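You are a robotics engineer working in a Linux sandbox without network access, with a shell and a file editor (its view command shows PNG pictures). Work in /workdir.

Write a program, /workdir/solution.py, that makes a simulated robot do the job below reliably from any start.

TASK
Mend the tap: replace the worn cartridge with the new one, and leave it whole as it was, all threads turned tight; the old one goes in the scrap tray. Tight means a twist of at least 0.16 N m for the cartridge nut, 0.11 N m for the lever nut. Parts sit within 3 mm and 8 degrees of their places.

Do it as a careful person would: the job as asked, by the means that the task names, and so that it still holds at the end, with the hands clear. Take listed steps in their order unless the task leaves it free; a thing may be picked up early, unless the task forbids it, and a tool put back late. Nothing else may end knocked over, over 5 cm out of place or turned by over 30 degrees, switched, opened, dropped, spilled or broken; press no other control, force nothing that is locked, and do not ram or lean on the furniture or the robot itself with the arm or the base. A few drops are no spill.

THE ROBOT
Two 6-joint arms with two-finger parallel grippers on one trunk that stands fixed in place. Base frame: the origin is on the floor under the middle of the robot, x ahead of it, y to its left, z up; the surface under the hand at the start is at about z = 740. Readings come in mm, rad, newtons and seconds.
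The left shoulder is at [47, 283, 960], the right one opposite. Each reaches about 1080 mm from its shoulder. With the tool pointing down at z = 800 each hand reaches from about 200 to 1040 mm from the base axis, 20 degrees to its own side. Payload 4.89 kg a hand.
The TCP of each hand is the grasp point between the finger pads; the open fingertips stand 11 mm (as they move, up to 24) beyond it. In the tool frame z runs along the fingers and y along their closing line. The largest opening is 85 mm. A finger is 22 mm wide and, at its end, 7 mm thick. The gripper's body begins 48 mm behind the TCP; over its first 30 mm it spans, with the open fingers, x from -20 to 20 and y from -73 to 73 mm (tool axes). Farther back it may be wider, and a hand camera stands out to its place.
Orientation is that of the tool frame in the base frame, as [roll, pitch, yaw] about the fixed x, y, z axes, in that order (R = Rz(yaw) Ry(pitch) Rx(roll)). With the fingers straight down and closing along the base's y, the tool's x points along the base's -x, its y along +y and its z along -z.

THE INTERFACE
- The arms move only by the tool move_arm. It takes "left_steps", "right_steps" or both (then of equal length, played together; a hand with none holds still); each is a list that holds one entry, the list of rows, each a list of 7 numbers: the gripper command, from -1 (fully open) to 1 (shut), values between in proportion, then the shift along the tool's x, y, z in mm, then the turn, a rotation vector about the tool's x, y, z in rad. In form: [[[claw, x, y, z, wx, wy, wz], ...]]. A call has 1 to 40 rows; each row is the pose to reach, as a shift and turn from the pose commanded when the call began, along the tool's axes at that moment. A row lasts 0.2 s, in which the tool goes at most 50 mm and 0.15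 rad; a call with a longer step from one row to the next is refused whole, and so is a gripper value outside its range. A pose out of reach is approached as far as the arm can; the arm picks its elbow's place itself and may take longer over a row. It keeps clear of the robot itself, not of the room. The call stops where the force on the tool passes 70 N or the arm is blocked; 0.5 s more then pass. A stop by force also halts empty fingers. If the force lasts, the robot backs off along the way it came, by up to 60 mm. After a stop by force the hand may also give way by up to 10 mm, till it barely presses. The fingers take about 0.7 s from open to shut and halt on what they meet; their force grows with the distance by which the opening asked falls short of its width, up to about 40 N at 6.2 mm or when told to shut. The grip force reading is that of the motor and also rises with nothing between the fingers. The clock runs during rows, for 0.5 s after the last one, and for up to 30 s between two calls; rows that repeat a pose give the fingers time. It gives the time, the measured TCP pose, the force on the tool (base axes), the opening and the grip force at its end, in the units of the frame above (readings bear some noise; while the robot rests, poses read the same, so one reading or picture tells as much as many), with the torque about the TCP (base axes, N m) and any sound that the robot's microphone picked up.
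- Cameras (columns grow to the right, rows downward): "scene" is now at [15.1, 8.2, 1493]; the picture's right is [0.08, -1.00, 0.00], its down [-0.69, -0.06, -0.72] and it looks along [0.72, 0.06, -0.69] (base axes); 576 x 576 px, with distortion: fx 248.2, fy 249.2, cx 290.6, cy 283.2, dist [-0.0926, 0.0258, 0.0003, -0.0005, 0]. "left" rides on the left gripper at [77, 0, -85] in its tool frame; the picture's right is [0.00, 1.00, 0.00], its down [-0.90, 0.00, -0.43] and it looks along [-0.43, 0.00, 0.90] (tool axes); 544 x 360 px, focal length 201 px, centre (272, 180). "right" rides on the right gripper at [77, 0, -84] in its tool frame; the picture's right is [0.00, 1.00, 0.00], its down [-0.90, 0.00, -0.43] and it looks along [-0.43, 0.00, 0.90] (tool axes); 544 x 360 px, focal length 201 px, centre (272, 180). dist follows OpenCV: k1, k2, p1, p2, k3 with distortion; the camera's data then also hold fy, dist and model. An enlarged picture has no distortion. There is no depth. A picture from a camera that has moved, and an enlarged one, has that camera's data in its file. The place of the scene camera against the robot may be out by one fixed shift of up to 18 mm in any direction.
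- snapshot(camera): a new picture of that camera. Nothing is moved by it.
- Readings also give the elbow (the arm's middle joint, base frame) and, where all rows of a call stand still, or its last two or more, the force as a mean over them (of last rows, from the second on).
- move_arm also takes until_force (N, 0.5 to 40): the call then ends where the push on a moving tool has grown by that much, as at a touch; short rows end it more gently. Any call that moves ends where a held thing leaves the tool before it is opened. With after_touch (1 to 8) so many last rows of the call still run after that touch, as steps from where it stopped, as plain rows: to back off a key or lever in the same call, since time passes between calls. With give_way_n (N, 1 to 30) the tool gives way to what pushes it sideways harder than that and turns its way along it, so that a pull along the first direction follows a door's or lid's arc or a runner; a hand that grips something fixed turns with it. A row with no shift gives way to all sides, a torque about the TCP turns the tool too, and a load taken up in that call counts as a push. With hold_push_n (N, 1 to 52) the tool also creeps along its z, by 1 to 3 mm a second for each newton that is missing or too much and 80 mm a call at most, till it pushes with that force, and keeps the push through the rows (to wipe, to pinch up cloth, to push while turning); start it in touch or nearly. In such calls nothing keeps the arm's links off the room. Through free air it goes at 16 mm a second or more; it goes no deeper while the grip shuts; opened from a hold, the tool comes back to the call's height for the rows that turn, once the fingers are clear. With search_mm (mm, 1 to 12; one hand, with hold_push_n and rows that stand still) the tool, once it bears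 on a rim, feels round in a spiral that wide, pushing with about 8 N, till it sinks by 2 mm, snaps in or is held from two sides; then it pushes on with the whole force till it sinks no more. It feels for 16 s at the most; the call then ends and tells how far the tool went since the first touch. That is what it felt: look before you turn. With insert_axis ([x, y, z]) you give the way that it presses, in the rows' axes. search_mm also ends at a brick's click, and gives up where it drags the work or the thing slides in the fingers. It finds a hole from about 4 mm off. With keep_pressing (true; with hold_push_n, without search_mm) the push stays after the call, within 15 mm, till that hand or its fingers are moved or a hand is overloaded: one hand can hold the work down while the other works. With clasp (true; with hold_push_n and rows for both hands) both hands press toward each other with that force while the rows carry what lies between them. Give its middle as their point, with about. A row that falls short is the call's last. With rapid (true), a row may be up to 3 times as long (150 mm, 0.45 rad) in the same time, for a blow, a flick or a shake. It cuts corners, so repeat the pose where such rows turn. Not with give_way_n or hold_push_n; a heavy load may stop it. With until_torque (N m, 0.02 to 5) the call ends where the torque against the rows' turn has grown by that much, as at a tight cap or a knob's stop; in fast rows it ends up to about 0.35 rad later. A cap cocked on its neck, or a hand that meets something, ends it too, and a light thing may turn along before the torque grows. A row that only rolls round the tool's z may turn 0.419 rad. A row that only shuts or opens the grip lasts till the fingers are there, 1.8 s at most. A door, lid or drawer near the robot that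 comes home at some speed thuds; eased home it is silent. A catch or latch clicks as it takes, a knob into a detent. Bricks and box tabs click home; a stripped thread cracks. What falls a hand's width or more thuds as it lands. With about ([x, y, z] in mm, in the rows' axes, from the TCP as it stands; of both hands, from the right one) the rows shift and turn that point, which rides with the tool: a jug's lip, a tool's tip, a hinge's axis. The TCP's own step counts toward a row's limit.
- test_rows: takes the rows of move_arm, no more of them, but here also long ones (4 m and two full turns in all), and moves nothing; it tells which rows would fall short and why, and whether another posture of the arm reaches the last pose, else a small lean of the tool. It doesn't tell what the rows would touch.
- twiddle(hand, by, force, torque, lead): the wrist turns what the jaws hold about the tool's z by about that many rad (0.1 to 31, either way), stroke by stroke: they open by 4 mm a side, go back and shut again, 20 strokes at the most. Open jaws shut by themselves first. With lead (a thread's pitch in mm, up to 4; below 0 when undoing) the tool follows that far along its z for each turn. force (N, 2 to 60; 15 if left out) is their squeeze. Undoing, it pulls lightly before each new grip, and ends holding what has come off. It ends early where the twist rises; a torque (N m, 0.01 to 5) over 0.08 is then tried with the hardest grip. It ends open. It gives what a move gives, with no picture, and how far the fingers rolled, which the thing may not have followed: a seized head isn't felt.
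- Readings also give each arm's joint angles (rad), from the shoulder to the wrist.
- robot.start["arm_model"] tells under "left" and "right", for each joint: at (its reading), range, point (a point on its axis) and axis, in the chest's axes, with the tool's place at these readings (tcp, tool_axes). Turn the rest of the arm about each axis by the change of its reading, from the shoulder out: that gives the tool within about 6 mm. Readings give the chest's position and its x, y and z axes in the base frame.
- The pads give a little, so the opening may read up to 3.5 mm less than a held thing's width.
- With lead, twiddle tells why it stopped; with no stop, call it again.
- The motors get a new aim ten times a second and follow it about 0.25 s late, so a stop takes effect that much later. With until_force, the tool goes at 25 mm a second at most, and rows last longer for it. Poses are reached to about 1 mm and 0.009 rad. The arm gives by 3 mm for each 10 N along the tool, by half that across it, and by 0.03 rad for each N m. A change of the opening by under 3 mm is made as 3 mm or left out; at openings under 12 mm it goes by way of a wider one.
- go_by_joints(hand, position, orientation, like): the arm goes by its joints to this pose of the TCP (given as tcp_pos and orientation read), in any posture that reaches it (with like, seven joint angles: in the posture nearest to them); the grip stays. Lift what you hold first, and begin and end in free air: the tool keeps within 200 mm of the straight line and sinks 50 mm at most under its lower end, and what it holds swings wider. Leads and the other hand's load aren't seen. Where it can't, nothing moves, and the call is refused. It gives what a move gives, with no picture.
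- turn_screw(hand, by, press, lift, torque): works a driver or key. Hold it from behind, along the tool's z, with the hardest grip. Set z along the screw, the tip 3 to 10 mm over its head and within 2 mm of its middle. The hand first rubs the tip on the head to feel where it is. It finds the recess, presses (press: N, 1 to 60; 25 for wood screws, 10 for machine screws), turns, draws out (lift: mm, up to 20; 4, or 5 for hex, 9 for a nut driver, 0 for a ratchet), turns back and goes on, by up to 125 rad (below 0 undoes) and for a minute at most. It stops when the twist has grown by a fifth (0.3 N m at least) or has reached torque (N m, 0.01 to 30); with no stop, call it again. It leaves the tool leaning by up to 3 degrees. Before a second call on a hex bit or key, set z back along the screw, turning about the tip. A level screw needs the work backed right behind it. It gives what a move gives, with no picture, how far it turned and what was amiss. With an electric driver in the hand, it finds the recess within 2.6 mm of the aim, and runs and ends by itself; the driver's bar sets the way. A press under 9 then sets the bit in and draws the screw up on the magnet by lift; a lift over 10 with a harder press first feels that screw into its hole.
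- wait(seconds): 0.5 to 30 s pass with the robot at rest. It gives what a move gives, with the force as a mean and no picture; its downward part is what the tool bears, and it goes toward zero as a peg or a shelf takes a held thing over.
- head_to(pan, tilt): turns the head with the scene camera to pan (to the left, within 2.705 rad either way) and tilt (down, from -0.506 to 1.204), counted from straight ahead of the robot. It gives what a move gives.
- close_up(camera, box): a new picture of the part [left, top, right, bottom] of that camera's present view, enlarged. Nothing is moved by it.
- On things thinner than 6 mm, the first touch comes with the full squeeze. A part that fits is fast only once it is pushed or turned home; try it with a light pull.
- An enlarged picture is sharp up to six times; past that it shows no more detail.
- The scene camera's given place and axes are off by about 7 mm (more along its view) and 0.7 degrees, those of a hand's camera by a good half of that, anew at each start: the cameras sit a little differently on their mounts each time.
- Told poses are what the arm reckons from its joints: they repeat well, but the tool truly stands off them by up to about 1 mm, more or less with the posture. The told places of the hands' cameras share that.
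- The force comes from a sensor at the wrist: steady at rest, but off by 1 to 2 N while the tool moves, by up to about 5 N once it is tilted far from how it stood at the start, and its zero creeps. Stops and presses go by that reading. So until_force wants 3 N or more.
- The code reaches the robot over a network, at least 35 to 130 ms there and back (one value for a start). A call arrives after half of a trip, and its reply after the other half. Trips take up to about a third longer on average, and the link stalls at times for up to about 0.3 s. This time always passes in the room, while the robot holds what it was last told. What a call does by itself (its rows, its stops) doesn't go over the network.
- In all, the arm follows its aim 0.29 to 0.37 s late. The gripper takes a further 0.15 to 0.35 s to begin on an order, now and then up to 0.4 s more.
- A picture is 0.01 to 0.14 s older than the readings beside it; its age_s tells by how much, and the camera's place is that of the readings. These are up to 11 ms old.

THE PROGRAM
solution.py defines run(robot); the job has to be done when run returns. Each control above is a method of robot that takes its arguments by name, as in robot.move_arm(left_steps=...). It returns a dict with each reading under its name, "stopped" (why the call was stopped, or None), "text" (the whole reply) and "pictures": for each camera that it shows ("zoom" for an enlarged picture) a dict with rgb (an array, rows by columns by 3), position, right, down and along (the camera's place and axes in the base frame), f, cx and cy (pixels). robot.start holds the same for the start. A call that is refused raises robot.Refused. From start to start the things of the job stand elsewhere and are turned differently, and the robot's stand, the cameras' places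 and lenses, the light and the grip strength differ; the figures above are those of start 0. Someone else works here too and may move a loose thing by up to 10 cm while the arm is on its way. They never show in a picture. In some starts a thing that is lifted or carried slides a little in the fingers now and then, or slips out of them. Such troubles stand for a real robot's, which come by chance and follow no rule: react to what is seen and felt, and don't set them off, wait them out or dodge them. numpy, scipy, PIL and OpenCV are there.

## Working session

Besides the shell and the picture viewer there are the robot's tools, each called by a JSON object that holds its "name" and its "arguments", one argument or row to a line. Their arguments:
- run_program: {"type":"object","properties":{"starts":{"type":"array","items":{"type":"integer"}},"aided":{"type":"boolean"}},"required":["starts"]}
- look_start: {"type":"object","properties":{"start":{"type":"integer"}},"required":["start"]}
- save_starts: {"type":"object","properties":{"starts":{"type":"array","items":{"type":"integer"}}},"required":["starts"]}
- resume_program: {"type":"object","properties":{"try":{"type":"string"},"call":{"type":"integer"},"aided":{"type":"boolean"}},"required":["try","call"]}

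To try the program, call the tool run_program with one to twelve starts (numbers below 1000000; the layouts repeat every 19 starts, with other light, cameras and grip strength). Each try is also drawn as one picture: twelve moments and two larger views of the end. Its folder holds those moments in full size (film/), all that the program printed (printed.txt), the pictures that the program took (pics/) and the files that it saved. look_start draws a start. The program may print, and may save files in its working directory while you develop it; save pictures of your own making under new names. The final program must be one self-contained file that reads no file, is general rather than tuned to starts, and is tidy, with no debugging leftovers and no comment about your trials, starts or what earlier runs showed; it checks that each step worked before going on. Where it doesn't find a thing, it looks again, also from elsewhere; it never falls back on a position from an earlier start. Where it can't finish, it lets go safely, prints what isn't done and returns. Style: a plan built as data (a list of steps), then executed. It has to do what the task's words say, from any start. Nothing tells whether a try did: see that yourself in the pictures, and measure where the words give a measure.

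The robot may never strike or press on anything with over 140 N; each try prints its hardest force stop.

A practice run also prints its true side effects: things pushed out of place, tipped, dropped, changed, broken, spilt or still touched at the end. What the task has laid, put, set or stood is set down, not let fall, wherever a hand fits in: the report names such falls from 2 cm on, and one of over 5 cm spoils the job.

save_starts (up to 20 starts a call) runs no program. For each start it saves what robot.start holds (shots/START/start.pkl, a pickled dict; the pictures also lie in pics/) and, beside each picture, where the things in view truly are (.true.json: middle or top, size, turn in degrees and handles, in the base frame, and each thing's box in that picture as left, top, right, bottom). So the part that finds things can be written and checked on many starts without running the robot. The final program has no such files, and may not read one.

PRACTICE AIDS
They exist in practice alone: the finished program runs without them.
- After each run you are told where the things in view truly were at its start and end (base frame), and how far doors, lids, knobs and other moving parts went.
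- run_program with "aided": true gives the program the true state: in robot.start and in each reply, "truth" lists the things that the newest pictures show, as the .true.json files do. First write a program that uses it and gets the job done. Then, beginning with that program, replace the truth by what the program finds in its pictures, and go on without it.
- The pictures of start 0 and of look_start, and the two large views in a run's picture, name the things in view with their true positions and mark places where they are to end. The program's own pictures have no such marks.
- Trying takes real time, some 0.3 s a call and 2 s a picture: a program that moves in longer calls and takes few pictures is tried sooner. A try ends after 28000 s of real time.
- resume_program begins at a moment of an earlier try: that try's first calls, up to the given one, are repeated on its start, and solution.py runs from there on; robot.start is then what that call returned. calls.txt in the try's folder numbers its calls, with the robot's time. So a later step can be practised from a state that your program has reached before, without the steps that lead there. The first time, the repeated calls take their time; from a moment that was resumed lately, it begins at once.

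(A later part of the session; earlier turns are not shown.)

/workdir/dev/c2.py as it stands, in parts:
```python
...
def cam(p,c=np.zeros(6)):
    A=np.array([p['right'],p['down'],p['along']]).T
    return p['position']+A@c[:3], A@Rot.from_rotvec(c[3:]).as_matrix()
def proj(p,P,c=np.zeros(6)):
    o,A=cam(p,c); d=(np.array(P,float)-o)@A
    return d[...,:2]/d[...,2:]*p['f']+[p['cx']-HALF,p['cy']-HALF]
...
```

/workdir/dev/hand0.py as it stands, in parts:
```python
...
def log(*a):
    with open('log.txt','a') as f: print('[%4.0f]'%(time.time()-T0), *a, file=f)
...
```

```bash
cd /workdir; cat > dev/c3.py <<'EOF'
import json,numpy as np,cv2,sys
sys.argv=sys.argv[:1]
sys.path.insert(0,'dev')
from c2 import proj,back
C=np.r_[2.05,4.39,-5.72,np.radians([-0.22,0.06,0.08])]
def load(f):
    p={k:np.array(v) for k,v in json.load(open(f+'.json')).items()}; p['rgb']=cv2.imread(f+'.png'); return p
a=np.linspace(0,2*np.pi,48)
def circ(o,r,z): return np.c_[o[0]+r*np.cos(a),o[1]+r*np.sin(a),np.full(len(a),o[2]+z)]
def line(o,p,q): return np.array(o)+np.linspace(p,q,12)
def draw(f,o,circles,lines=(),half=110,zc=15):
    p=load(f); S=500/(2*half); c=proj(p,np.array(o)+[0,0,zc],C)
    M=np.array([[S,0,250-S*c[0]],[0,S,250-S*c[1]]]); im=cv2.warpAffine(p['rgb'],M,(500,500),flags=cv2.INTER_CUBIC)
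    im=(255*(im/255.)**0.7).astype(np.uint8)
    for P in [circ(o,*x) for x in circles]+[line(o,*x) for x in lines]:
        for u in proj(p,P,C)*S+M[:,2]: cv2.circle(im,(int(u[0]*16),int(u[1]*16)),14,(255,0,255),-1,cv2.LINE_AA,4)
    return im
T=[749.13,149.54]
sq=lambda z:[((4*sx,4*sy,z),(4*sy,-4*sx,z)) for sx in(1,-1) for sy in(1,-1)]
ims=[draw('runs/005_start0/pics/049_zoom',[*T,909],[(11.5,15),(2.4,15),(11.5,3),(22,0)],half=130),
 draw('runs/007_start0/pics/090_zoom',[720,420,740],[(22,22),(23.5,20.5),(2.5,22),(23.5,0)],[((-24,10,20),(-94,10,20)),((-24,-10,20),(-94,-10,20))],half=130),
 draw('runs/007_start0/pics/118_zoom',[599,329.6,740],[(10,28),(24.5,22),(24.5,0)]),
 draw('runs/009_start0/pics/184_zoom',[519.6,329.4,740],[(9.5,16),(20.4,16),(20.4,0)],half=90),
 draw('runs/009_start0/pics/192_zoom',[*T,842],[(12.5,30),(9,44),(2,74),(17,29),(24,14)],sq(64),half=130,zc=40),
 draw('runs/010_start0/pics/239_zoom',[613.7,80.1,740],[(12.5,30),(9,44),(2,74),(12.5,2)],sq(64),half=130,zc=45)]
cv2.imwrite('pics/m.png',np.vstack([np.hstack(ims[:3]),np.hstack(ims[3:])]))
EOF
python3 dev/c3.py
```

```text
(no output)
```

View /workdir/pics/m.png

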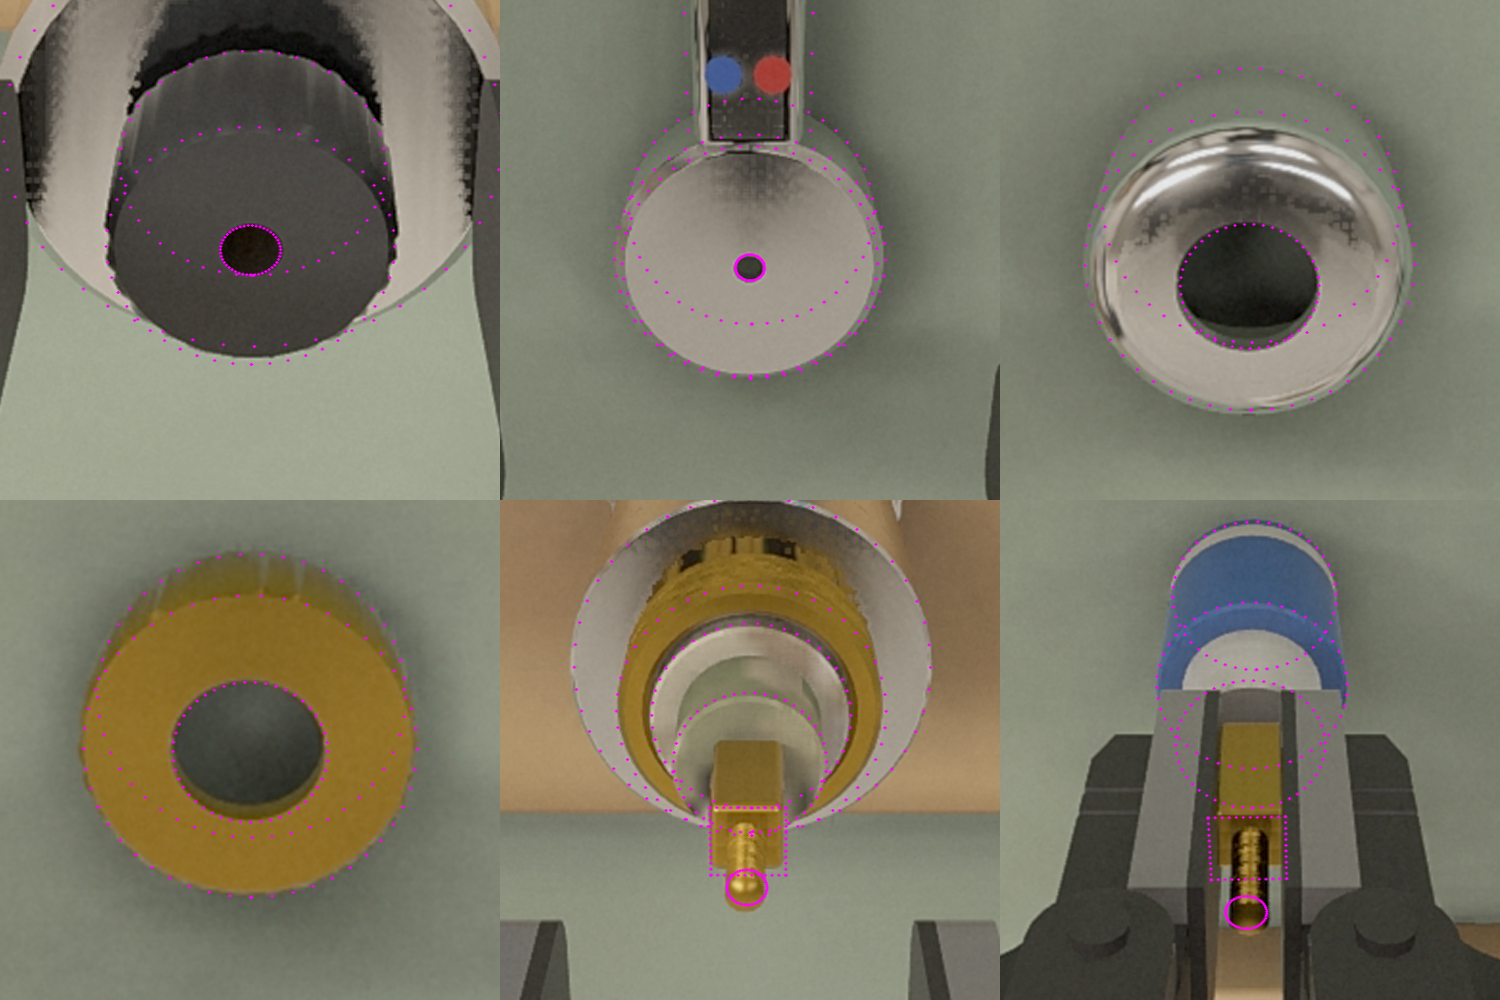

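```bash
mkdir -p /workdir/src; cd /workdir; cat > src/1_head.py <<'EOF'
"""Change the cartridge of a mixer tap.

One hand does the work.  It finds the tap, calibrates its own camera on it, strips
it, swaps the cartridge and builds it up again.  Lengths are in mm, angles in rad.
"""
from dataclasses import dataclass

import cv2
import numpy as np
from scipy.optimize import least_squares
from scipy.spatial.transform import Rotation

UP = np.array([0.0, 0.0, 1.0])
FINGERS_DOWN = np.diag([-1.0, 1.0, -1.0])


class Trouble(Exception):
    """A step did not work out; it may be tried again."""


# ---------------------------------------------------------------- geometry

def turn(vector):
    return Rotation.from_rotvec(vector).as_matrix()


def turn_vector(matrix):
    return Rotation.from_matrix(matrix).as_rotvec()


def wrap(angle, period=2 * np.pi):
    return (angle + period / 2) % period - period / 2


def heading(angle):
    return np.array([np.cos(angle), np.sin(angle), 0.0])


def attitude(yaw, pitch=0.0):
    """Tool axes.  At yaw 0 the camera faces the robot; pitch swings the fingers away from it."""
    return turn(yaw * UP) @ turn([0, -pitch, 0]) @ FINGERS_DOWN


def ring(radius, z, count=16, centre=(0, 0)):
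    a = np.arange(count) * 2 * np.pi / count
    return np.c_[centre[0] + radius * np.cos(a), centre[1] + radius * np.sin(a), np.full(count, z)]


def segment(start, end, count=8):
    return np.linspace(start, end, count).astype(float)


@dataclass
class Pose:
    pos: np.ndarray
    rot: np.ndarray

    def __call__(self, points):
        return np.asarray(points) @ self.rot.T + self.pos

    def __matmul__(self, other):
        return Pose(self(other.pos), self.rot @ other.rot)

    def inverse(self):
        return Pose(-self.pos @ self.rot, self.rot.T)

    @property
    def yaw(self):
        return np.arctan2(-self.rot[0, 1], self.rot[1, 1])


def upright(pos, yaw=0.0):
    return Pose(np.array(pos, float), turn(yaw * UP))


EOF
cat > src/2_parts.py <<'EOF'
# ---------------------------------------------------------------- the parts

@dataclass(eq=False)
class Part:
    """A part in its own frame: origin in the middle of its foot, z along its axis."""
    name: str
    radius: float
    height: float
    seat: float             # height of its foot over the table when it is fitted
    width: float            # across the place where it is gripped
    tips: float             # height of the fingertips over its foot when it is gripped
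    patches: list           # (colour, points): what it looks like from above
    rims: list              # (radius, z, least, most cosine towards the eye): round edges
    walls: list = ()        # (radius, from z, to z): cylinders seen in outline
    edges: list = ()        # polylines that turn with the part
    period: float = 0.0     # turn after which it looks the same; 0 if it is round
    pull: float = 0.0       # force that may be needed to move it on the tap
    lead: float = 0.0       # pitch of its thread
    twist: float = 0.0      # torque to which it is tightened


DOTS = np.array([[-34.0, 4.0, 21.2], [-34.0, -4.0, 21.2]])     # the lever's red and blue dot
HANDLE = segment([-30, 0, 21], [-88, 0, 21], 5)
STEM = [[4, 4], [-4, 4], [-4, -4], [4, -4]]


def cartridge(name, body):
    return Part(
        name, 12.5, 76, 102, 8, 47,
        patches=[(body, ring(11, 30)), ("brass", segment([0, 0, 50], [0, 0, 70])), ("other", ring(7, 44)),
                 ("ground", ring(30, 0))],
        rims=[(12.4, 29.7, -0.4, 1), (9, 44, -0.6, 1), (9, 30, 0.3, 1), (12.5, 5, 0.3, 1)],
        walls=[(12.5, 5, 29)], period=np.pi / 2, pull=30)


LEVER_NUT = Part(
    "lever nut", 12, 15, 169, 23.7, 2,
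    patches=[("dark", np.r_[ring(4, 15, 8), ring(9, 15)]), ("table", np.r_[ring(22, 0), ring(27, 0)])],
    rims=[(11.3, 15, -1, -0.1), (2.4, 15, -1, 1), (11.5, 3, 0.4, 1)], walls=[(11.7, 4, 14)],
    lead=0.8, twist=0.2)
LEVER = Part(
    "lever", 23.5, 22, 147, 46.7, 4, patches=[],
    rims=[(21.4, 22, -1, 1), (2.5, 22, -1, 1)],
    edges=[ring(3, z, 24, (x, y)) for x, y, z in DOTS]
    + [segment([-28, y, 20.5], [-90, y, 20.5], 24) for y in (-8.6, 8.6)],
    period=2 * np.pi, pull=15)
DOME = Part(
    "dome cover", 24.5, 28, 116, 48.9, 7,
    patches=[("dark", ring(5, 28)), ("other", np.r_[ring(13, 28), ring(17, 28)]), ("light", ring(14, 28)),
             ("ground", ring(36, 0))],
    rims=[(10, 28, -1, 1), (24.5, 0, 0.4, 1)], pull=45)
CARTRIDGE_NUT = Part(
    "cartridge nut", 21, 16, 121, 41.3, 2,
    patches=[("brass", np.r_[ring(12, 16), ring(18, 16)]), ("plain", ring(5, 16)), ("ground", ring(32, 0))],
    rims=[(20.2, 16, -1, 1), (9.5, 16, -1, 1)], lead=1.5, twist=0.36)
WORN = cartridge("worn cartridge", "other")
NEW = cartridge("new cartridge", "blue")

BOARD_SIZE, BOARD_HEIGHT = (130, 160), 16
TRAY_SIZE, TRAY_FLOOR, TRAY_HEIGHT = (94, 124), 4, 28
BODY_HEIGHT, SPOUT_HEIGHT, SPOUT_LENGTH = 131, 95, 135


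EOF
cat > src/3_vision.py <<'EOF'
# ---------------------------------------------------------------- vision

TABLE_RGB = np.array([140.0, 160.0, 130.0])     # pictures are balanced so that the table has this colour


def ramp(value, low, high):
    return np.clip((value - low) / (high - low), 0, 1)


class View:
    """A colour-balanced picture from the hand's camera."""

    def __init__(self, picture, gain, mount, error):
        axes = np.array([picture["right"], picture["down"], picture["along"]], float).T
        self.told = Pose(np.array(picture["position"], float), Rotation.from_matrix(axes).as_matrix())
        self.tool = self.told @ mount.inverse()
        self.f = picture["f"]
        self.centre = np.array([picture["cx"], picture["cy"]]) - 0.5
        self.rgb = cv2.GaussianBlur((picture["rgb"] * gain).astype(np.float32), (0, 0), 0.7)
        self.maps = None
        self.correct(error)

    def correct(self, error):
        """Apply the camera's mounting error: a shift and a turn in its own axes."""
        self.camera = self.told @ Pose(error[:3], turn(error[3:]))

    def project(self, points):
        d = (np.asarray(points, float) - self.camera.pos) @ self.camera.rot
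        return d[..., :2] / np.maximum(d[..., 2:], 1.0) * self.f + self.centre

    def ground(self, pixel, z):
        ray = self.camera.rot @ np.r_[(pixel - self.centre) / self.f, 1]
        return self.camera.pos + ray * (z - self.camera.pos[2]) / ray[2]

    def scale(self, point):
        """Pixels per mm at a point."""
        return self.f / ((point - self.camera.pos) @ self.camera.rot[:, 2])

    def colour(self, name):
        """How well each pixel fits a named colour, from 0 to 1."""
        if self.maps is None:
            r, g, b = self.rgb.transpose(2, 0, 1)
            total = r + g + b + 10
            level, green, warm, rosy = total / TABLE_RGB.sum(), (g - (r + b) / 2) / total, (r - b) / total, (r - g) / total
            table = ramp(green, 0.025, 0.042) * ramp(abs(warm - 0.023), 0.075, 0.05) * ramp(level, 0.25, 0.35)
            red, blue = ramp(rosy, 0.15, 0.25), ramp(-warm, 0.12, 0.24)
            brass = ramp(warm, 0.23, 0.3) * (1 - red)
            wood = ramp(warm, 0.1, 0.14) * ramp(warm, 0.3, 0.25) * ramp(rosy, 0.13, 0.1) * ramp(rosy, 0, 0.02)
            self.maps = dict(
                table=table, other=1 - table, red=red, blue=blue, brass=brass, wood=wood, plain=1 - brass,
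                ground=np.maximum(table, np.maximum(wood, red)), light=ramp(level, 0.4, 0.6),
                dark=ramp(level, 0.65, 0.5) * (1 - np.maximum(red, blue)) * (1 - brass))
        return self.maps[name]

    def sample(self, image, pixels):
        """Values at an array of pixels with two leading axes; 0 outside the picture."""
        return cv2.remap(image, np.ascontiguousarray(pixels, np.float32), None, cv2.INTER_LINEAR)

    def plan(self, name, grid, offset=(0, 0, 0)):
        """A colour as seen at the points of a level grid."""
        return self.sample(self.colour(name), self.project(grid + offset))


def level_grid(centre, half, step):
    ticks = np.arange(-half, half + step / 2, step)
    x, y = np.meshgrid(ticks, ticks)
    return np.dstack([x, y, np.zeros_like(x)]) + centre


def disc(radius):
    return cv2.getStructuringElement(cv2.MORPH_ELLIPSE, (2 * int(radius) + 1,) * 2)


def find_oblongs(view, colour, grid, size):
    """Poses of the oblongs of a colour and size on a level grid, the best match first."""
    step = grid[0, 1, 0] - grid[0, 0, 0]
    mask = (view.plan(colour, grid) > 0.5).astype(np.uint8)
    mask = cv2.morphologyEx(mask, cv2.MORPH_OPEN, disc(6 / step))
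    found = []
    for contour in cv2.findContours(mask, cv2.RETR_EXTERNAL, cv2.CHAIN_APPROX_NONE)[0]:
        (u, v), sides, degrees = cv2.minAreaRect(contour)
        mismatch = np.abs(np.log(np.sort(np.maximum(sides, 1)) * step / size)).max()
        if mismatch < 0.25:
            yaw = np.radians(degrees + (90 if sides[0] > sides[1] else 0))
            found.append((mismatch, upright(grid[0, 0] + [u * step, v * step, 0], yaw)))
    return [pose for _, pose in sorted(found, key=lambda item: item[0])]


def round_spots(mask, area):
    """Middles of the compact blobs of about an area."""
    _, _, stats, middles = cv2.connectedComponentsWithStats(mask.astype(np.uint8))
    return [middle for (_, _, w, h, n), middle in zip(stats[1:], middles[1:])
            if 0.3 * area < n < 2.2 * area and n > 0.55 * w * h]


def find_dots(view, foot):
    """The pixels of the lever's two dots and the lever's pose, if its foot is at a height."""
    z = foot + DOTS[0, 2]
    area = np.pi * (3 * view.f / (view.camera.pos[2] - z)) ** 2
    r, g, b = view.rgb.transpose(2, 0, 1)
    best, least = None, 2.0
    for red in round_spots(r - np.maximum(g, b) > 58, area):
        for blue in round_spots(b - np.maximum(g, r) > 32, area):
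            left, right = view.ground(red, z), view.ground(blue, z)
            miss = abs(np.linalg.norm(left - right) - np.linalg.norm(DOTS[0] - DOTS[1]))
            if miss < least:
                yaw = np.arctan2(right[0] - left[0], left[1] - right[1])
                pos = (left + right) / 2 - turn(yaw * UP) @ DOTS.mean(0)
                best, least = (red, blue, upright(pos, yaw)), miss
    return best


def find_hole(view, near):
    """The pixel of the dark hole in the lever nut's top, which lies close to a point."""
    scale = view.scale(near)
    half = int(6 * scale)
    u, v = view.project(near).astype(int) - half
    grey = view.rgb[max(v, 0):v + 2 * half, max(u, 0):u + 2 * half].mean(2)
    if grey.shape != (2 * half, 2 * half):
        return None
    spots = round_spots(grey < (np.median(grey) + np.percentile(grey, 3)) / 2, np.pi * (2.4 * scale) ** 2)
    return min(spots, key=lambda spot: np.linalg.norm(spot - half)) + [u, v] if spots else None


def calibrate(views, top):
    """The camera's mounting error and the lever's pose, from views all round the whole tap.

    top is the height of the lever nut's top, as felt with the fingers."""
    foot = top - LEVER_NUT.height - LEVER.height
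    marks = np.r_[DOTS, [[0, 0, top - foot]]]
    sightings, guesses = [], []
    for view in views:
        dots = find_dots(view, foot)
        hole = find_hole(view, dots[2](marks[2])) if dots else None
        if hole is not None:
            sightings.append((view, np.array([dots[0], dots[1], hole])))
            guesses.append(dots[2])
    if len(sightings) < len(views) - 2:
        raise Trouble("the marks on the lever were not seen from enough sides")

    def misses(x):
        lever = upright([x[6], x[7], foot], x[8])
        rows = [x[3:6] * 5]
        for view, pixels in sightings:
            view.correct(x[:6])
            rows.append((view.project(lever(marks)) - pixels).ravel() / view.scale(lever.pos))
        return np.concatenate(rows)

    start = np.r_[np.zeros(6), guesses[0].pos[:2], guesses[0].yaw]
    fit = least_squares(misses, start, loss="soft_l1", f_scale=0.2, x_scale=[1, 1, 1, .01, .01, .01, 1, 1, .03])
    if np.median(np.abs(fit.fun)) > 0.25:
        raise Trouble("the views of the tap do not agree")
    return fit.x[:6], upright([fit.x[6], fit.x[7], foot], fit.x[8])


def spot(part, view, centre, half):
    """Rough poses of a part that stands within a square, the best match first."""
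    if part is LEVER:
        dots = find_dots(view, centre[2])
        return [dots[2]] if dots else []
    step = max(1.0, half / 110)
    grid = level_grid(centre, half, step)
    score = 1.0
    for colour, points in part.patches:
        score = score * np.mean([view.plan(colour, grid, point) for point in points], axis=0)
    found = []
    while score.max() > 0.2 and len(found) < 3:
        v, u = np.unravel_index(score.argmax(), score.shape)
        found.append(upright(grid[v, u]))
        score[np.linalg.norm(grid - grid[v, u], axis=2) < 30] = 0
    return found


def outline(part, eye):
    """Points on the edges that a part shows to an eye (in its own frame), and their directions."""
    toward, distance = np.arctan2(eye[1], eye[0]), np.hypot(eye[0], eye[1])
    points, tangents = [], []

    def add(line):
        points.append(line)
        tangents.append(np.gradient(line, axis=0))

    for radius, z, least, most in part.rims:
        circle = ring(radius, z, int(24 + 3 * radius))
        facing = circle @ heading(toward) / radius
        seen = circle[(facing >= least - 1e-6) & (facing <= most + 1e-6)]
        points.append(seen)
        tangents.append(np.cross(UP, seen))
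    for radius, low, high in part.walls:
        if distance > 1.5 * radius:
            for side in (-1, 1):
                rim = radius * heading(toward + side * np.arccos(radius / distance))
                add(segment(rim + low * UP, rim + high * UP, 12))
    for line in part.edges:
        add(line)
    if part.period == np.pi / 2:
        corners = np.c_[STEM, np.zeros(4)]
        front = [(a + b) @ (eye - a) > 0 for a, b in zip(corners, np.roll(corners, -1, 0))]
        for k in range(4):
            a, b = corners[k], corners[(k + 1) % 4]
            add(segment(0.85 * a + 0.15 * b, 0.15 * a + 0.85 * b, 12) + (44 if front[k] else 63) * UP)
            if front[k] != front[k - 1]:
                add(segment(0.96 * a + 46 * UP, 0.96 * a + 61 * UP, 10))
    points, tangents = np.concatenate(points), np.concatenate(tangents)
    return points, tangents / np.linalg.norm(tangents, axis=1, keepdims=True)


def edge_profiles(part, view, pose, reach):
    """Edge strength across a part's outline, up to a number of mm to either side."""
    points, tangents = outline(part, pose.inverse()(view.camera.pos))
    pixels = view.project(pose(points))
    along = view.project(pose(points + 0.1 * tangents)) - pixels
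    normals = along[:, ::-1] * [1, -1] / np.linalg.norm(along, axis=1, keepdims=True)
    scale = view.scale(pose.pos)
    gap = max(2, int(round(0.5 * scale)))
    count = int(np.ceil(2 * reach * scale))
    ticks = 0.5 * np.arange(-count - gap, count + gap + 1)
    probes = pixels[:, None] + ticks[:, None] * normals[:, None]
    values = np.sqrt(view.sample(view.rgb, probes) + 10)
    strength = np.linalg.norm(values[:, 2 * gap:] - values[:, :-2 * gap], axis=2)
    inside = ((probes > 0) & (probes < np.array(view.rgb.shape[1::-1]) - 1)).all(axis=(1, 2))
    return points, pixels, normals, ticks[gap:-gap] / scale, strength * inside[:, None]


def edge_score(part, views, pose):
    """How much of a part's outline lies on edges, from 0 to 1."""
    return np.mean([np.tanh(edge_profiles(part, view, pose, 0.15)[4].mean(1) / 1.5).mean() for view in views])


def fit_outline(part, views, pose_at, slack, reaches=(2.5, 1.6, 1.0, 0.6, 0.4)):
    """Move a part's outline on to the edges in some views.

    pose_at turns a vector of offsets into a pose; slack tells how large each is likely to be.
    Returns the offsets and the share of the outline that found an edge."""
    x = np.zeros(len(slack))
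    for reach in reaches:
        matches = []
        for view in views:
            points, pixels, normals, ticks, strength = edge_profiles(part, view, pose_at(x), reach)
            peaks = np.zeros_like(strength)
            peaks[:, 1:-1] = strength[:, 1:-1] * (strength[:, 1:-1] >= np.maximum(strength[:, :-2], strength[:, 2:]))
            best = (np.sqrt(peaks) * np.exp(-(ticks / reach) ** 2)).argmax(1)
            weight = ramp(peaks[np.arange(len(best)), best], 0.3, 1.0)
            matches.append((view, points, pixels, normals, ticks[best], weight))

        def misses(offsets):
            pose = pose_at(offsets)
            return np.concatenate([
                weight * (((view.project(pose(points)) - pixels) * normals).sum(1) / view.scale(pose.pos) - shift)
                for view, points, pixels, normals, shift, weight in matches] + [0.1 * offsets / slack])

        fit = least_squares(misses, x, loss="cauchy", f_scale=reach / 3, x_scale=slack)
        x = fit.x
    weights = np.concatenate([match[-1] for match in matches])
    return x, np.mean((weights > 0.5) & (np.abs(fit.fun[:len(weights)]) < 0.25))


def fit_standing(part, views, guess):
    """The exact pose of a part that stands near a guess, and how well its outline fits."""
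    def pose_at(x):
        return upright(guess.pos + x[:3], guess.yaw + (x[3] if part.period else 0))

    slack = np.array([3, 3, 1.5 if len(views) > 1 else 0.1, 0.05])
    x, share = fit_outline(part, views, pose_at, slack)
    guess = pose_at(x)
    if part.period == np.pi / 2:
        guess = max((upright(guess.pos, yaw) for yaw in np.radians(np.arange(-45, 45, 1.5))),
                    key=lambda pose: edge_score(part, views, pose))
        x, share = fit_outline(part, views, pose_at, slack, (0.8, 0.5, 0.4))
        guess = pose_at(x)
    return guess, share


def fit_held(part, view, held):
    """Where a part sits between the pads now (in the tool's frame), and how well its outline fits."""
    pivot = held((part.tips + 8) * UP)

    def slid(x):
        tilt = turn([0, x[2], 0])
        return Pose(pivot - tilt @ pivot + [x[0], x[3], x[1]], tilt) @ held

    x, share = fit_outline(part, [view], lambda x: view.tool @ slid(x), np.array([1, 1, 0.03, 0.3]))
    return slid(x), share


EOF
cat > src/4_hand.py <<'EOF'
# ---------------------------------------------------------------- the hand

FULL_OPENING = 85.0
WRIST_SWING = 2.75      # how far the last joint is turned either way


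def fingertip(width):
    """How far the fingertips stand beyond the TCP at an opening."""
    return np.interp(width, [0, 8, 16, 24, 40, 48, 60, 85], [23.8, 24.2, 24.1, 23.9, 22.5, 21.2, 18.8, 10.7])


class Hand:
    """One arm with its gripper and camera, driven by poses in the base frame."""

    def __init__(self, robot, side):
        self.robot, self.side = robot, side
        self.read(robot.start)
        self.aim = self.pose                    # what the arm was last told; rows count from it
        self.yaw, self.pitch = wrap(self.pose.yaw), 0.0
        self.claw = -1.0
        model = robot.start["arm_model"][side]
        joints, axes = np.array(model["point"]), np.array(model["axis"])
        self.base = joints[0] + robot.start["chest position"]
        self.wrist_sense = np.sign(axes[6, 2])
        self.offset = (joints[5] - joints[0]) @ axes[1]
        self.arm_length = sum(np.linalg.norm(np.cross(joints[b] - joints[a], axes[1])) for a, b in ((1, 3), (3, 4)))
        self.wrist_length = abs((joints[6] - joints[5]) @ axes[5])
        self.tool_length = abs(joints[5, 2] - model["tcp"][2])
        self.gain, self.error = np.ones(3), np.zeros(6)
        origin = Pose(np.zeros(3), np.eye(3))
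        self.lens = View(robot.start["pictures"][side], self.gain, origin, self.error)
        self.mount = self.pose.inverse() @ self.lens.told

    def read(self, reply):
        def value(name):
            return reply[f"{self.side}_{name}"]

        self.pose = Pose(np.array(value("tcp_pos"), float), Rotation.from_euler("xyz", value("orientation")).as_matrix())
        self.force = np.array(value("force"), float)
        self.twist = value("torque")[2]
        self.width = value("grip_width")
        self.wrist = value("joint angles")[6]
        self.text = reply["text"]

    @property
    def pos(self):
        return self.pose.pos

    def play(self, rows, **options):
        """Run rows (shift and turn from the aim); tells whether the call was stopped."""
        steps = [[[self.claw, *map(float, row)] for row in rows]]
        reply = self.robot.move_arm(**{f"{self.side}_steps": steps}, **options)
        self.read(reply)
        if reply["stopped"]:
            self.aim = self.pose
            self.yaw += wrap(self.pose.yaw - np.pi - self.yaw)
        else:
            self.aim = self.aim @ Pose(np.array(rows[-1][:3]), turn(rows[-1][3:]))
        return bool(reply["stopped"])

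    def go(self, pos=None, yaw=None, pitch=None, step=30.0, rest=0, **options):
        """Go straight to a pose; tells whether something stopped the hand."""
        start = np.r_[self.aim.pos, self.yaw, self.pitch]
        end = np.r_[start[:3] if pos is None else pos, self.yaw if yaw is None else yaw,
                    self.pitch if pitch is None else pitch]
        swing = np.abs(end - start)[3:].sum()
        count = int(np.ceil(max(np.linalg.norm((end - start)[:3]) / step, swing / 0.125, 1)))
        path = np.linspace(start, end, count + 1)[1:]
        for leg in np.array_split(path, np.ceil(max(count / 36, swing / 2.5))):
            moves = [self.aim.inverse() @ Pose(point[:3], attitude(*point[3:])) for point in leg]
            rows = [np.r_[move.pos, turn_vector(move.rot)] for move in moves]
            self.yaw, self.pitch = leg[-1][3:]
            if self.play(rows + rows[-1:] * rest, **options):
                return True
        if np.linalg.norm(self.force) < 4:      # in free air, the measured pose corrects the reckoning
            lag = self.aim.inverse() @ self.pose
            self.aim = self.aim @ Pose(0.5 * lag.pos, turn(0.5 * turn_vector(lag.rot)))
        return False

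    def move(self, pos=None, yaw=None, pitch=None, **options):
        """Go through free air."""
        if self.go(pos, yaw, pitch, **options):
            raise Trouble("the hand was stopped on its way")

    def align(self, pos, yaw=None, pitch=None):
        """Go through free air and take out the last tenths of a millimetre."""
        for _ in range(4):
            self.move(pos, yaw, pitch, rest=1)
            if np.linalg.norm((self.pos - pos)[:2]) < 0.3:
                return

    def shift(self, rise, step=2.0, rest=1, **options):
        """Go straight up or down from the aim, also in touch."""
        count = int(np.clip(np.ceil(abs(rise) / step), 1, 38))
        rows = [np.r_[UP @ self.aim.rot * rise * (k + 1) / count, 0, 0, 0] for k in range(count)]
        return self.play(rows + rows[-1:] * rest, **options)

    def feel(self, z, force=4.0, step=2.0):
        """Go down to a height, unless the hand touches something first; tells whether it did."""
        while self.aim.pos[2] - z > 0.05:
            if self.shift(-min(self.aim.pos[2] - z, 36 * step), step, until_force=force):
                return True
        return False

    def spin(self, angle, rise=0.0, step=0.38, **options):
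        """Roll the wrist (anticlockwise from above) while it rises."""
        count = int(np.ceil(abs(angle) / step))
        rows = [np.array([0, 0, -rise, 0, 0, -angle]) * (k + 1) / count for k in range(max(count, 1))]
        self.yaw += angle
        return self.play(rows + rows[-1:], **options)

    def room_to_spin(self, sense):
        return WRIST_SWING - sense * self.wrist_sense * self.wrist

    def open_to(self, width):
        self.claw = 1 - 2 * min(width, FULL_OPENING) / FULL_OPENING
        self.play([np.zeros(6)] * 2)

    def shut(self):
        self.open_to(0)

    def look(self, point=None, half=None):
        """A picture; given a point, an enlarged one that shows some mm round it."""
        if point is None:
            picture = self.robot.snapshot(camera=self.side)["pictures"][self.side]
        else:
            self.lens.told = self.pose @ self.mount
            self.lens.correct(self.error)
            size = np.array(self.lens.rgb.shape[1::-1])
            box = size / 2 * np.clip(2 * half * self.lens.scale(point) / size[1], 1 / 6, 0.9)
            middle = np.clip(self.lens.project(point), box, size - box)
            corners = [int(round(x)) for x in np.r_[middle - box, middle + box]]
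            picture = self.robot.close_up(camera=self.side, box=corners)["pictures"]["zoom"]
        return View(picture, self.gain, self.mount, self.error)

    def bearing(self, pos):
        """The direction in which the arm stretches to a place."""
        way = pos[:2] - self.base[:2]
        return np.arctan2(way[1], way[0]) - np.arcsin(self.offset / max(np.linalg.norm(way), 200))

    def wrist_joints(self, tool):
        """The middles of the wrist's joints, from the tool to the forearm."""
        outer = tool([0, 0, -self.tool_length])
        side = heading(self.bearing(outer) + np.pi / 2)
        link = np.cross(tool.rot[:, 2], side)
        inner = outer - self.wrist_length * link / np.linalg.norm(link)
        return np.array([outer, inner, inner - self.offset * side])

    def spare_reach(self, tool):
        return self.arm_length - np.linalg.norm(self.wrist_joints(tool)[2] - self.base)

    def spheres(self, tool, width):
        """Middles and radii of balls that enclose the hand and wrist."""
        y, z = width / 2, fingertip(width)
        balls = [(x, s * (y + 4), z - 5, 6) for x in (-6, 6) for s in (-1, 1)]
        balls += [(0, s * b, c, r) for s in (-1, 1) for b, c, r in ((y + 8, z - 26, 14), (y + 14, -30, 20), (52, -62, 23))]
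        balls += [(0, 0, -95, 44), (0, 0, -160, 44), (48, 0, -100, 25), (80, 0, -96, 27)]
        balls = np.array(balls, float)
        return np.r_[tool(balls[:, :3]), self.wrist_joints(tool)], np.r_[balls[:, 3], 55, 55, 55]


EOF
cat > dev/t_hand.py <<'EOF'
import pickle,glob,json
class Rb: pass
for i in (0,5):
    rb=Rb(); rb.start=pickle.load(open(f'shots/{i}/start.pkl','rb'))
    for side in ('left','right'):
        h=Hand(rb,side); print(side,h.base,h.wrist_sense,h.offset,h.arm_length,h.wrist_length,h.tool_length,h.yaw,h.mount.pos)
        print(h.wrist_joints(h.pose).round(0).tolist(), (np.array(rb.start['arm_model'][side]['point'])[4:6]+[0,0,960]).tolist())
h=Hand(rb,'left')
for p in ([912,0,860],[923,191,860],[850,150,1040]):
    print([round(h.spare_reach(Pose(np.array(p,float),attitude(h.bearing(np.array(p)),a)))) for a in (0,.15,.3,.5)])
L=json.load(open('dev/layouts.json'))
np.set_printoptions(precision=1,suppress=True)
for i in range(19):
    d=glob.glob(f'runs/01[34]_start{i}')[0]; l=L[str(i)]
    s=pickle.load(open(d+'/survey.pkl','rb')); k=TABLE_RGB/np.median(s['rgb'][40:200,120:420].reshape(-1,3),0)
    v=View(s,k,h.mount,np.zeros(6)); c=np.array([750,100,740.])
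    b=find_oblongs(v,'wood',level_grid(c+16*UP,550,3),BOARD_SIZE); t=find_oblongs(v,'red',level_grid(c+16*UP,550,3),TRAY_SIZE)
    n=spot(NEW,v,c,400)
    zt=float([x for x in open(d+'/log.txt') if 'touch' in x][0].split('[')[2].split(']')[0].split()[2])-23.8
    vs=[View(pickle.load(open(f'{d}/{q}.pkl','rb')),k,h.mount,np.zeros(6)) for q in ['tapfar','tap0','tap1','tap2','tap3','tap4','tap5']]
    e,lv=calibrate(vs,zt)
    print(i,[p.pos[:2]-l['tap'] for p in b],[(p.pos[:2]-l['tray'],round(np.degrees(wrap(p.yaw-np.radians(l['trayyaw']-90),np.pi)))) for p in t],[p.pos[:2]-l['new'] for p in n],lv.pos[:2]-l['tap'],round(np.degrees(lv.yaw),2))
EOF
cat src/1_head.py src/2_parts.py src/3_vision.py src/4_hand.py dev/t_hand.py > /tmp/t.py; time python3 /tmp/t.py | sed 's/array//g'
```

```text
left [ 60.  419.9 960. ] 1.0 -133.99672 817.0493494339257 100.04536000000003 242.0 -0.0005926535897931018 [ 77.49986786  -0.21159129 -84.30009318]
[[505.0, 243.0, 1336.0], [405.0, 252.0, 1336.0], [418.0, 386.0, 1336.0]] [[417.4, 379.2, 1335.7], [405.4, 252.8, 1335.7]]
right [  60.  -420.1  960. ] -1.0 134.00827 817.004662303134 99.94384000000001 242.00000000000003 -0.0004073464102067881 [ 76.39983072  -0.48108185 -84.29972969]
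[[463.0, -103.0, 1409.0], [371.0, -142.0, 1409.0], [424.0, -265.0, 1409.0]] [[420.6, -258.9, 1409.1], [370.9, -142.0, 1409.1]]
left [ 60.  420.1 960.2] 1.0 -133.9819 816.9067948768277 99.97746999999998 242.10000000000002 -0.0005932462433535513 [ 75.8846673    0.20517034 -84.52405086]
[[559.0, 223.0, 1385.0], [460.0, 235.0, 1385.0], [477.0, 368.0, 1385.0]] [[475.7, 361.9, 1384.8], [460.3, 235.8, 1384.8]]
right [  60.  -419.9  960.2] -1.0 134.01488000000003 817.0524704122137 99.98408000000002 242.00000000000003 0.0035926535897932155 [ 77.19770546   0.82730959 -84.2995245 ]
[[518.0, -212.0, 1420.0], [419.0, -227.0, 1420.0], [440.0, -360.0, 1420.0]] [[439.1, -352.6, 1420.1], [419.2, -227.2, 1420.1]]
[-35, 2, 37, 77]
[21, 59, 94, 135]
[24, 64, 102, 150]
0 [] [(([-8. , -0.5]), 0)] [] [-0.8 -0.5] -0.1
1 [] [(([2., 3.]), 0)] [] [1.2 0.6] 0.43
2 [] [(([ 1.9, -3. ]), 1)] [] [0.1 0.6] 0.09
3 [] [(([ 0. , -5.5]), 0)] [] [ 0.9 -0.2] 0.05
4 [] [(([-5.7,  7.2]), -1)] [] [-1.1 -0. ] 0.49
5 [] [(([  1.5, -11.5]), 0)] [] [ 1.  -0.1] 0.04
6 [] [(([11.4, -2.7]), -1)] [] [0.4 0.7] 0.01
7 [] [(([4.4, 1.6]), 0)] [] [-1.  -0.7] 0.09
8 [] [(([5., 2.]), 0)] [] [1.3 1.3] 0.0
9 [] [(([ 1., -1.]), 0)] [] [-0.3  0.6] -0.33
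10 [] [(([ 7.5, -3.5]), 0)] [] [1.1 0.2] -0.27
11 [] [(([11. , -6.5]), 0)] [] [ 0.3 -1.7] 0.09
12 [] [(([0.5, 2.5]), 0)] [] [-0.1  0.7] -0.04
13 [([376.5, 198.9])] [(([9.3, 0.9]), 0)] [] [1.  1.1] -0.05
14 [] [(([-3.4, -0.7]), 0)] [] [ 1.1 -0.3] 0.34
15 [] [(([9.4, 5.2]), 0)] [] [0.8 0.3] -0.01
16 [] [(([-0.5,  0.5]), 0)] [] [0.8 0.3] -0.1
17 [] [(([-6.5,  6. ]), 0)] [] [ 0.3 -1.3] 0.31
18 [] [(([  1.5, -13.5]), 0)] [] [ 0.1 -0.7] 0.11
real	0m3.232s
user	0m3.241s
sys	0m0.198s
```

```bash
cd /workdir; ls -la . src dev; cat src/1_head.py src/2_parts.py
```

```text
.:
total 40
drwxr-xr-x  8 agent agent 4096 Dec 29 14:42 .
drwxr-xr-x 22 root  root  4096 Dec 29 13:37 ..
drwxr-xr-x  2 agent agent 4096 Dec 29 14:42 dev
drwxr-xr-x  2 agent agent 4096 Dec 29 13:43 pics
drwxr-xr-x 32 agent agent 4096 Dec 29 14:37 runs
drwxr-xr-x 21 agent agent 4096 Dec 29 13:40 shots
-rw-r--r--  1 agent agent 4465 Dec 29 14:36 solution.py
drwxr-xr-x  2 agent agent 4096 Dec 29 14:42 src
drwxr-xr-x  3 agent agent 4096 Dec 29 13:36 start0

dev:
total 56
drwxr-xr-x 2 agent agent 4096 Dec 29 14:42 .
drwxr-xr-x 8 agent agent 4096 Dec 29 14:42 ..
-rw-r--r-- 1 agent agent 3813 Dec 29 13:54 base.py
-rw-r--r-- 1 agent agent 1269 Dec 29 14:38 c1.py
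-rw-r--r-- 1 agent agent 2988 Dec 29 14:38 c2.py
-rw-r--r-- 1 agent agent 1762 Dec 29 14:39 c3.py
-rw-r--r-- 1 agent agent 2344 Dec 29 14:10 e1.py
-rw-r--r-- 1 agent agent 1059 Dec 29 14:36 e2.py
-rw-r--r-- 1 agent agent 3406 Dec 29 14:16 hand0.py
-rw-r--r-- 1 agent agent  171 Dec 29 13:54 last.sh
-rw-r--r-- 1 agent agent 2128 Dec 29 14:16 layouts.json
-rw-r--r-- 1 agent agent  624 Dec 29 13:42 mont.py
-rw-r--r-- 1 agent agent  532 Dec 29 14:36 pm.py
-rw-r--r-- 1 agent agent 1589 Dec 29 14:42 t_hand.py

src:
total 40
drwxr-xr-x 2 agent agent  4096 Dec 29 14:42 .
drwxr-xr-x 8 agent agent  4096 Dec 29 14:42 ..
-rw-r--r-- 1 agent agent  1904 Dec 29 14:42 1_head.py
-rw-r--r-- 1 agent agent  2932 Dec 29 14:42 2_parts.py
-rw-r--r-- 1 agent agent 13231 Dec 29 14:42 3_vision.py
-rw-r--r-- 1 agent agent  7772 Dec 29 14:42 4_hand.py
"""Change the cartridge of a mixer tap.

One hand does the work.  It finds the tap, calibrates its own camera on it, strips
it, swaps the cartridge and builds it up again.  Lengths are in mm, angles in rad.
"""
from dataclasses import dataclass

import cv2
import numpy as np
from scipy.optimize import least_squares
from scipy.spatial.transform import Rotation

UP = np.array([0.0, 0.0, 1.0])
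FINGERS_DOWN = np.diag([-1.0, 1.0, -1.0])


class Trouble(Exception):
    """A step did not work out; it may be tried again."""


# ---------------------------------------------------------------- geometry

def turn(vector):
    return Rotation.from_rotvec(vector).as_matrix()


def turn_vector(matrix):
    return Rotation.from_matrix(matrix).as_rotvec()


def wrap(angle, period=2 * np.pi):
    return (angle + period / 2) % period - period / 2


def heading(angle):
    return np.array([np.cos(angle), np.sin(angle), 0.0])


def attitude(yaw, pitch=0.0):
    """Tool axes.  At yaw 0 the camera faces the robot; pitch swings the fingers away from it."""
    return turn(yaw * UP) @ turn([0, -pitch, 0]) @ FINGERS_DOWN


def ring(radius, z, count=16, centre=(0, 0)):
    a = np.arange(count) * 2 * np.pi / count
    return np.c_[centre[0] + radius * np.cos(a), centre[1] + radius * np.sin(a), np.full(count, z)]


def segment(start, end, count=8):
    return np.linspace(start, end, count).astype(float)


@dataclass
class Pose:
    pos: np.ndarray
    rot: np.ndarray

    def __call__(self, points):
        return np.asarray(points) @ self.rot.T + self.pos

    def __matmul__(self, other):
        return Pose(self(other.pos), self.rot @ other.rot)

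    def inverse(self):
        return Pose(-self.pos @ self.rot, self.rot.T)

    @property
    def yaw(self):
        return np.arctan2(-self.rot[0, 1], self.rot[1, 1])


def upright(pos, yaw=0.0):
    return Pose(np.array(pos, float), turn(yaw * UP))


# ---------------------------------------------------------------- the parts

@dataclass(eq=False)
class Part:
    """A part in its own frame: origin in the middle of its foot, z along its axis."""
    name: str
    radius: float
    height: float
    seat: float             # height of its foot over the table when it is fitted
    width: float            # across the place where it is gripped
    tips: float             # height of the fingertips over its foot when it is gripped
    patches: list           # (colour, points): what it looks like from above
    rims: list              # (radius, z, least, most cosine towards the eye): round edges
    walls: list = ()        # (radius, from z, to z): cylinders seen in outline
    edges: list = ()        # polylines that turn with the part
    period: float = 0.0     # turn after which it looks the same; 0 if it is round
    pull: float = 0.0       # force that may be needed to move it on the tap
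    lead: float = 0.0       # pitch of its thread
    twist: float = 0.0      # torque to which it is tightened


DOTS = np.array([[-34.0, 4.0, 21.2], [-34.0, -4.0, 21.2]])     # the lever's red and blue dot
HANDLE = segment([-30, 0, 21], [-88, 0, 21], 5)
STEM = [[4, 4], [-4, 4], [-4, -4], [4, -4]]


def cartridge(name, body):
    return Part(
        name, 12.5, 76, 102, 8, 47,
        patches=[(body, ring(11, 30)), ("brass", segment([0, 0, 50], [0, 0, 70])), ("other", ring(7, 44)),
                 ("ground", ring(30, 0))],
        rims=[(12.4, 29.7, -0.4, 1), (9, 44, -0.6, 1), (9, 30, 0.3, 1), (12.5, 5, 0.3, 1)],
        walls=[(12.5, 5, 29)], period=np.pi / 2, pull=30)


LEVER_NUT = Part(
    "lever nut", 12, 15, 169, 23.7, 2,
    patches=[("dark", np.r_[ring(4, 15, 8), ring(9, 15)]), ("table", np.r_[ring(22, 0), ring(27, 0)])],
    rims=[(11.3, 15, -1, -0.1), (2.4, 15, -1, 1), (11.5, 3, 0.4, 1)], walls=[(11.7, 4, 14)],
    lead=0.8, twist=0.2)
LEVER = Part(
    "lever", 23.5, 22, 147, 46.7, 4, patches=[],
    rims=[(21.4, 22, -1, 1), (2.5, 22, -1, 1)],
    edges=[ring(3, z, 24, (x, y)) for x, y, z in DOTS]
    + [segment([-28, y, 20.5], [-90, y, 20.5], 24) for y in (-8.6, 8.6)],
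    period=2 * np.pi, pull=15)
DOME = Part(
    "dome cover", 24.5, 28, 116, 48.9, 7,
    patches=[("dark", ring(5, 28)), ("other", np.r_[ring(13, 28), ring(17, 28)]), ("light", ring(14, 28)),
             ("ground", ring(36, 0))],
    rims=[(10, 28, -1, 1), (24.5, 0, 0.4, 1)], pull=45)
CARTRIDGE_NUT = Part(
    "cartridge nut", 21, 16, 121, 41.3, 2,
    patches=[("brass", np.r_[ring(12, 16), ring(18, 16)]), ("plain", ring(5, 16)), ("ground", ring(32, 0))],
    rims=[(20.2, 16, -1, 1), (9.5, 16, -1, 1)], lead=1.5, twist=0.36)
WORN = cartridge("worn cartridge", "other")
NEW = cartridge("new cartridge", "blue")

BOARD_SIZE, BOARD_HEIGHT = (130, 160), 16
TRAY_SIZE, TRAY_FLOOR, TRAY_HEIGHT = (94, 124), 4, 28
BODY_HEIGHT, SPOUT_HEIGHT, SPOUT_LENGTH = 131, 95, 135
```

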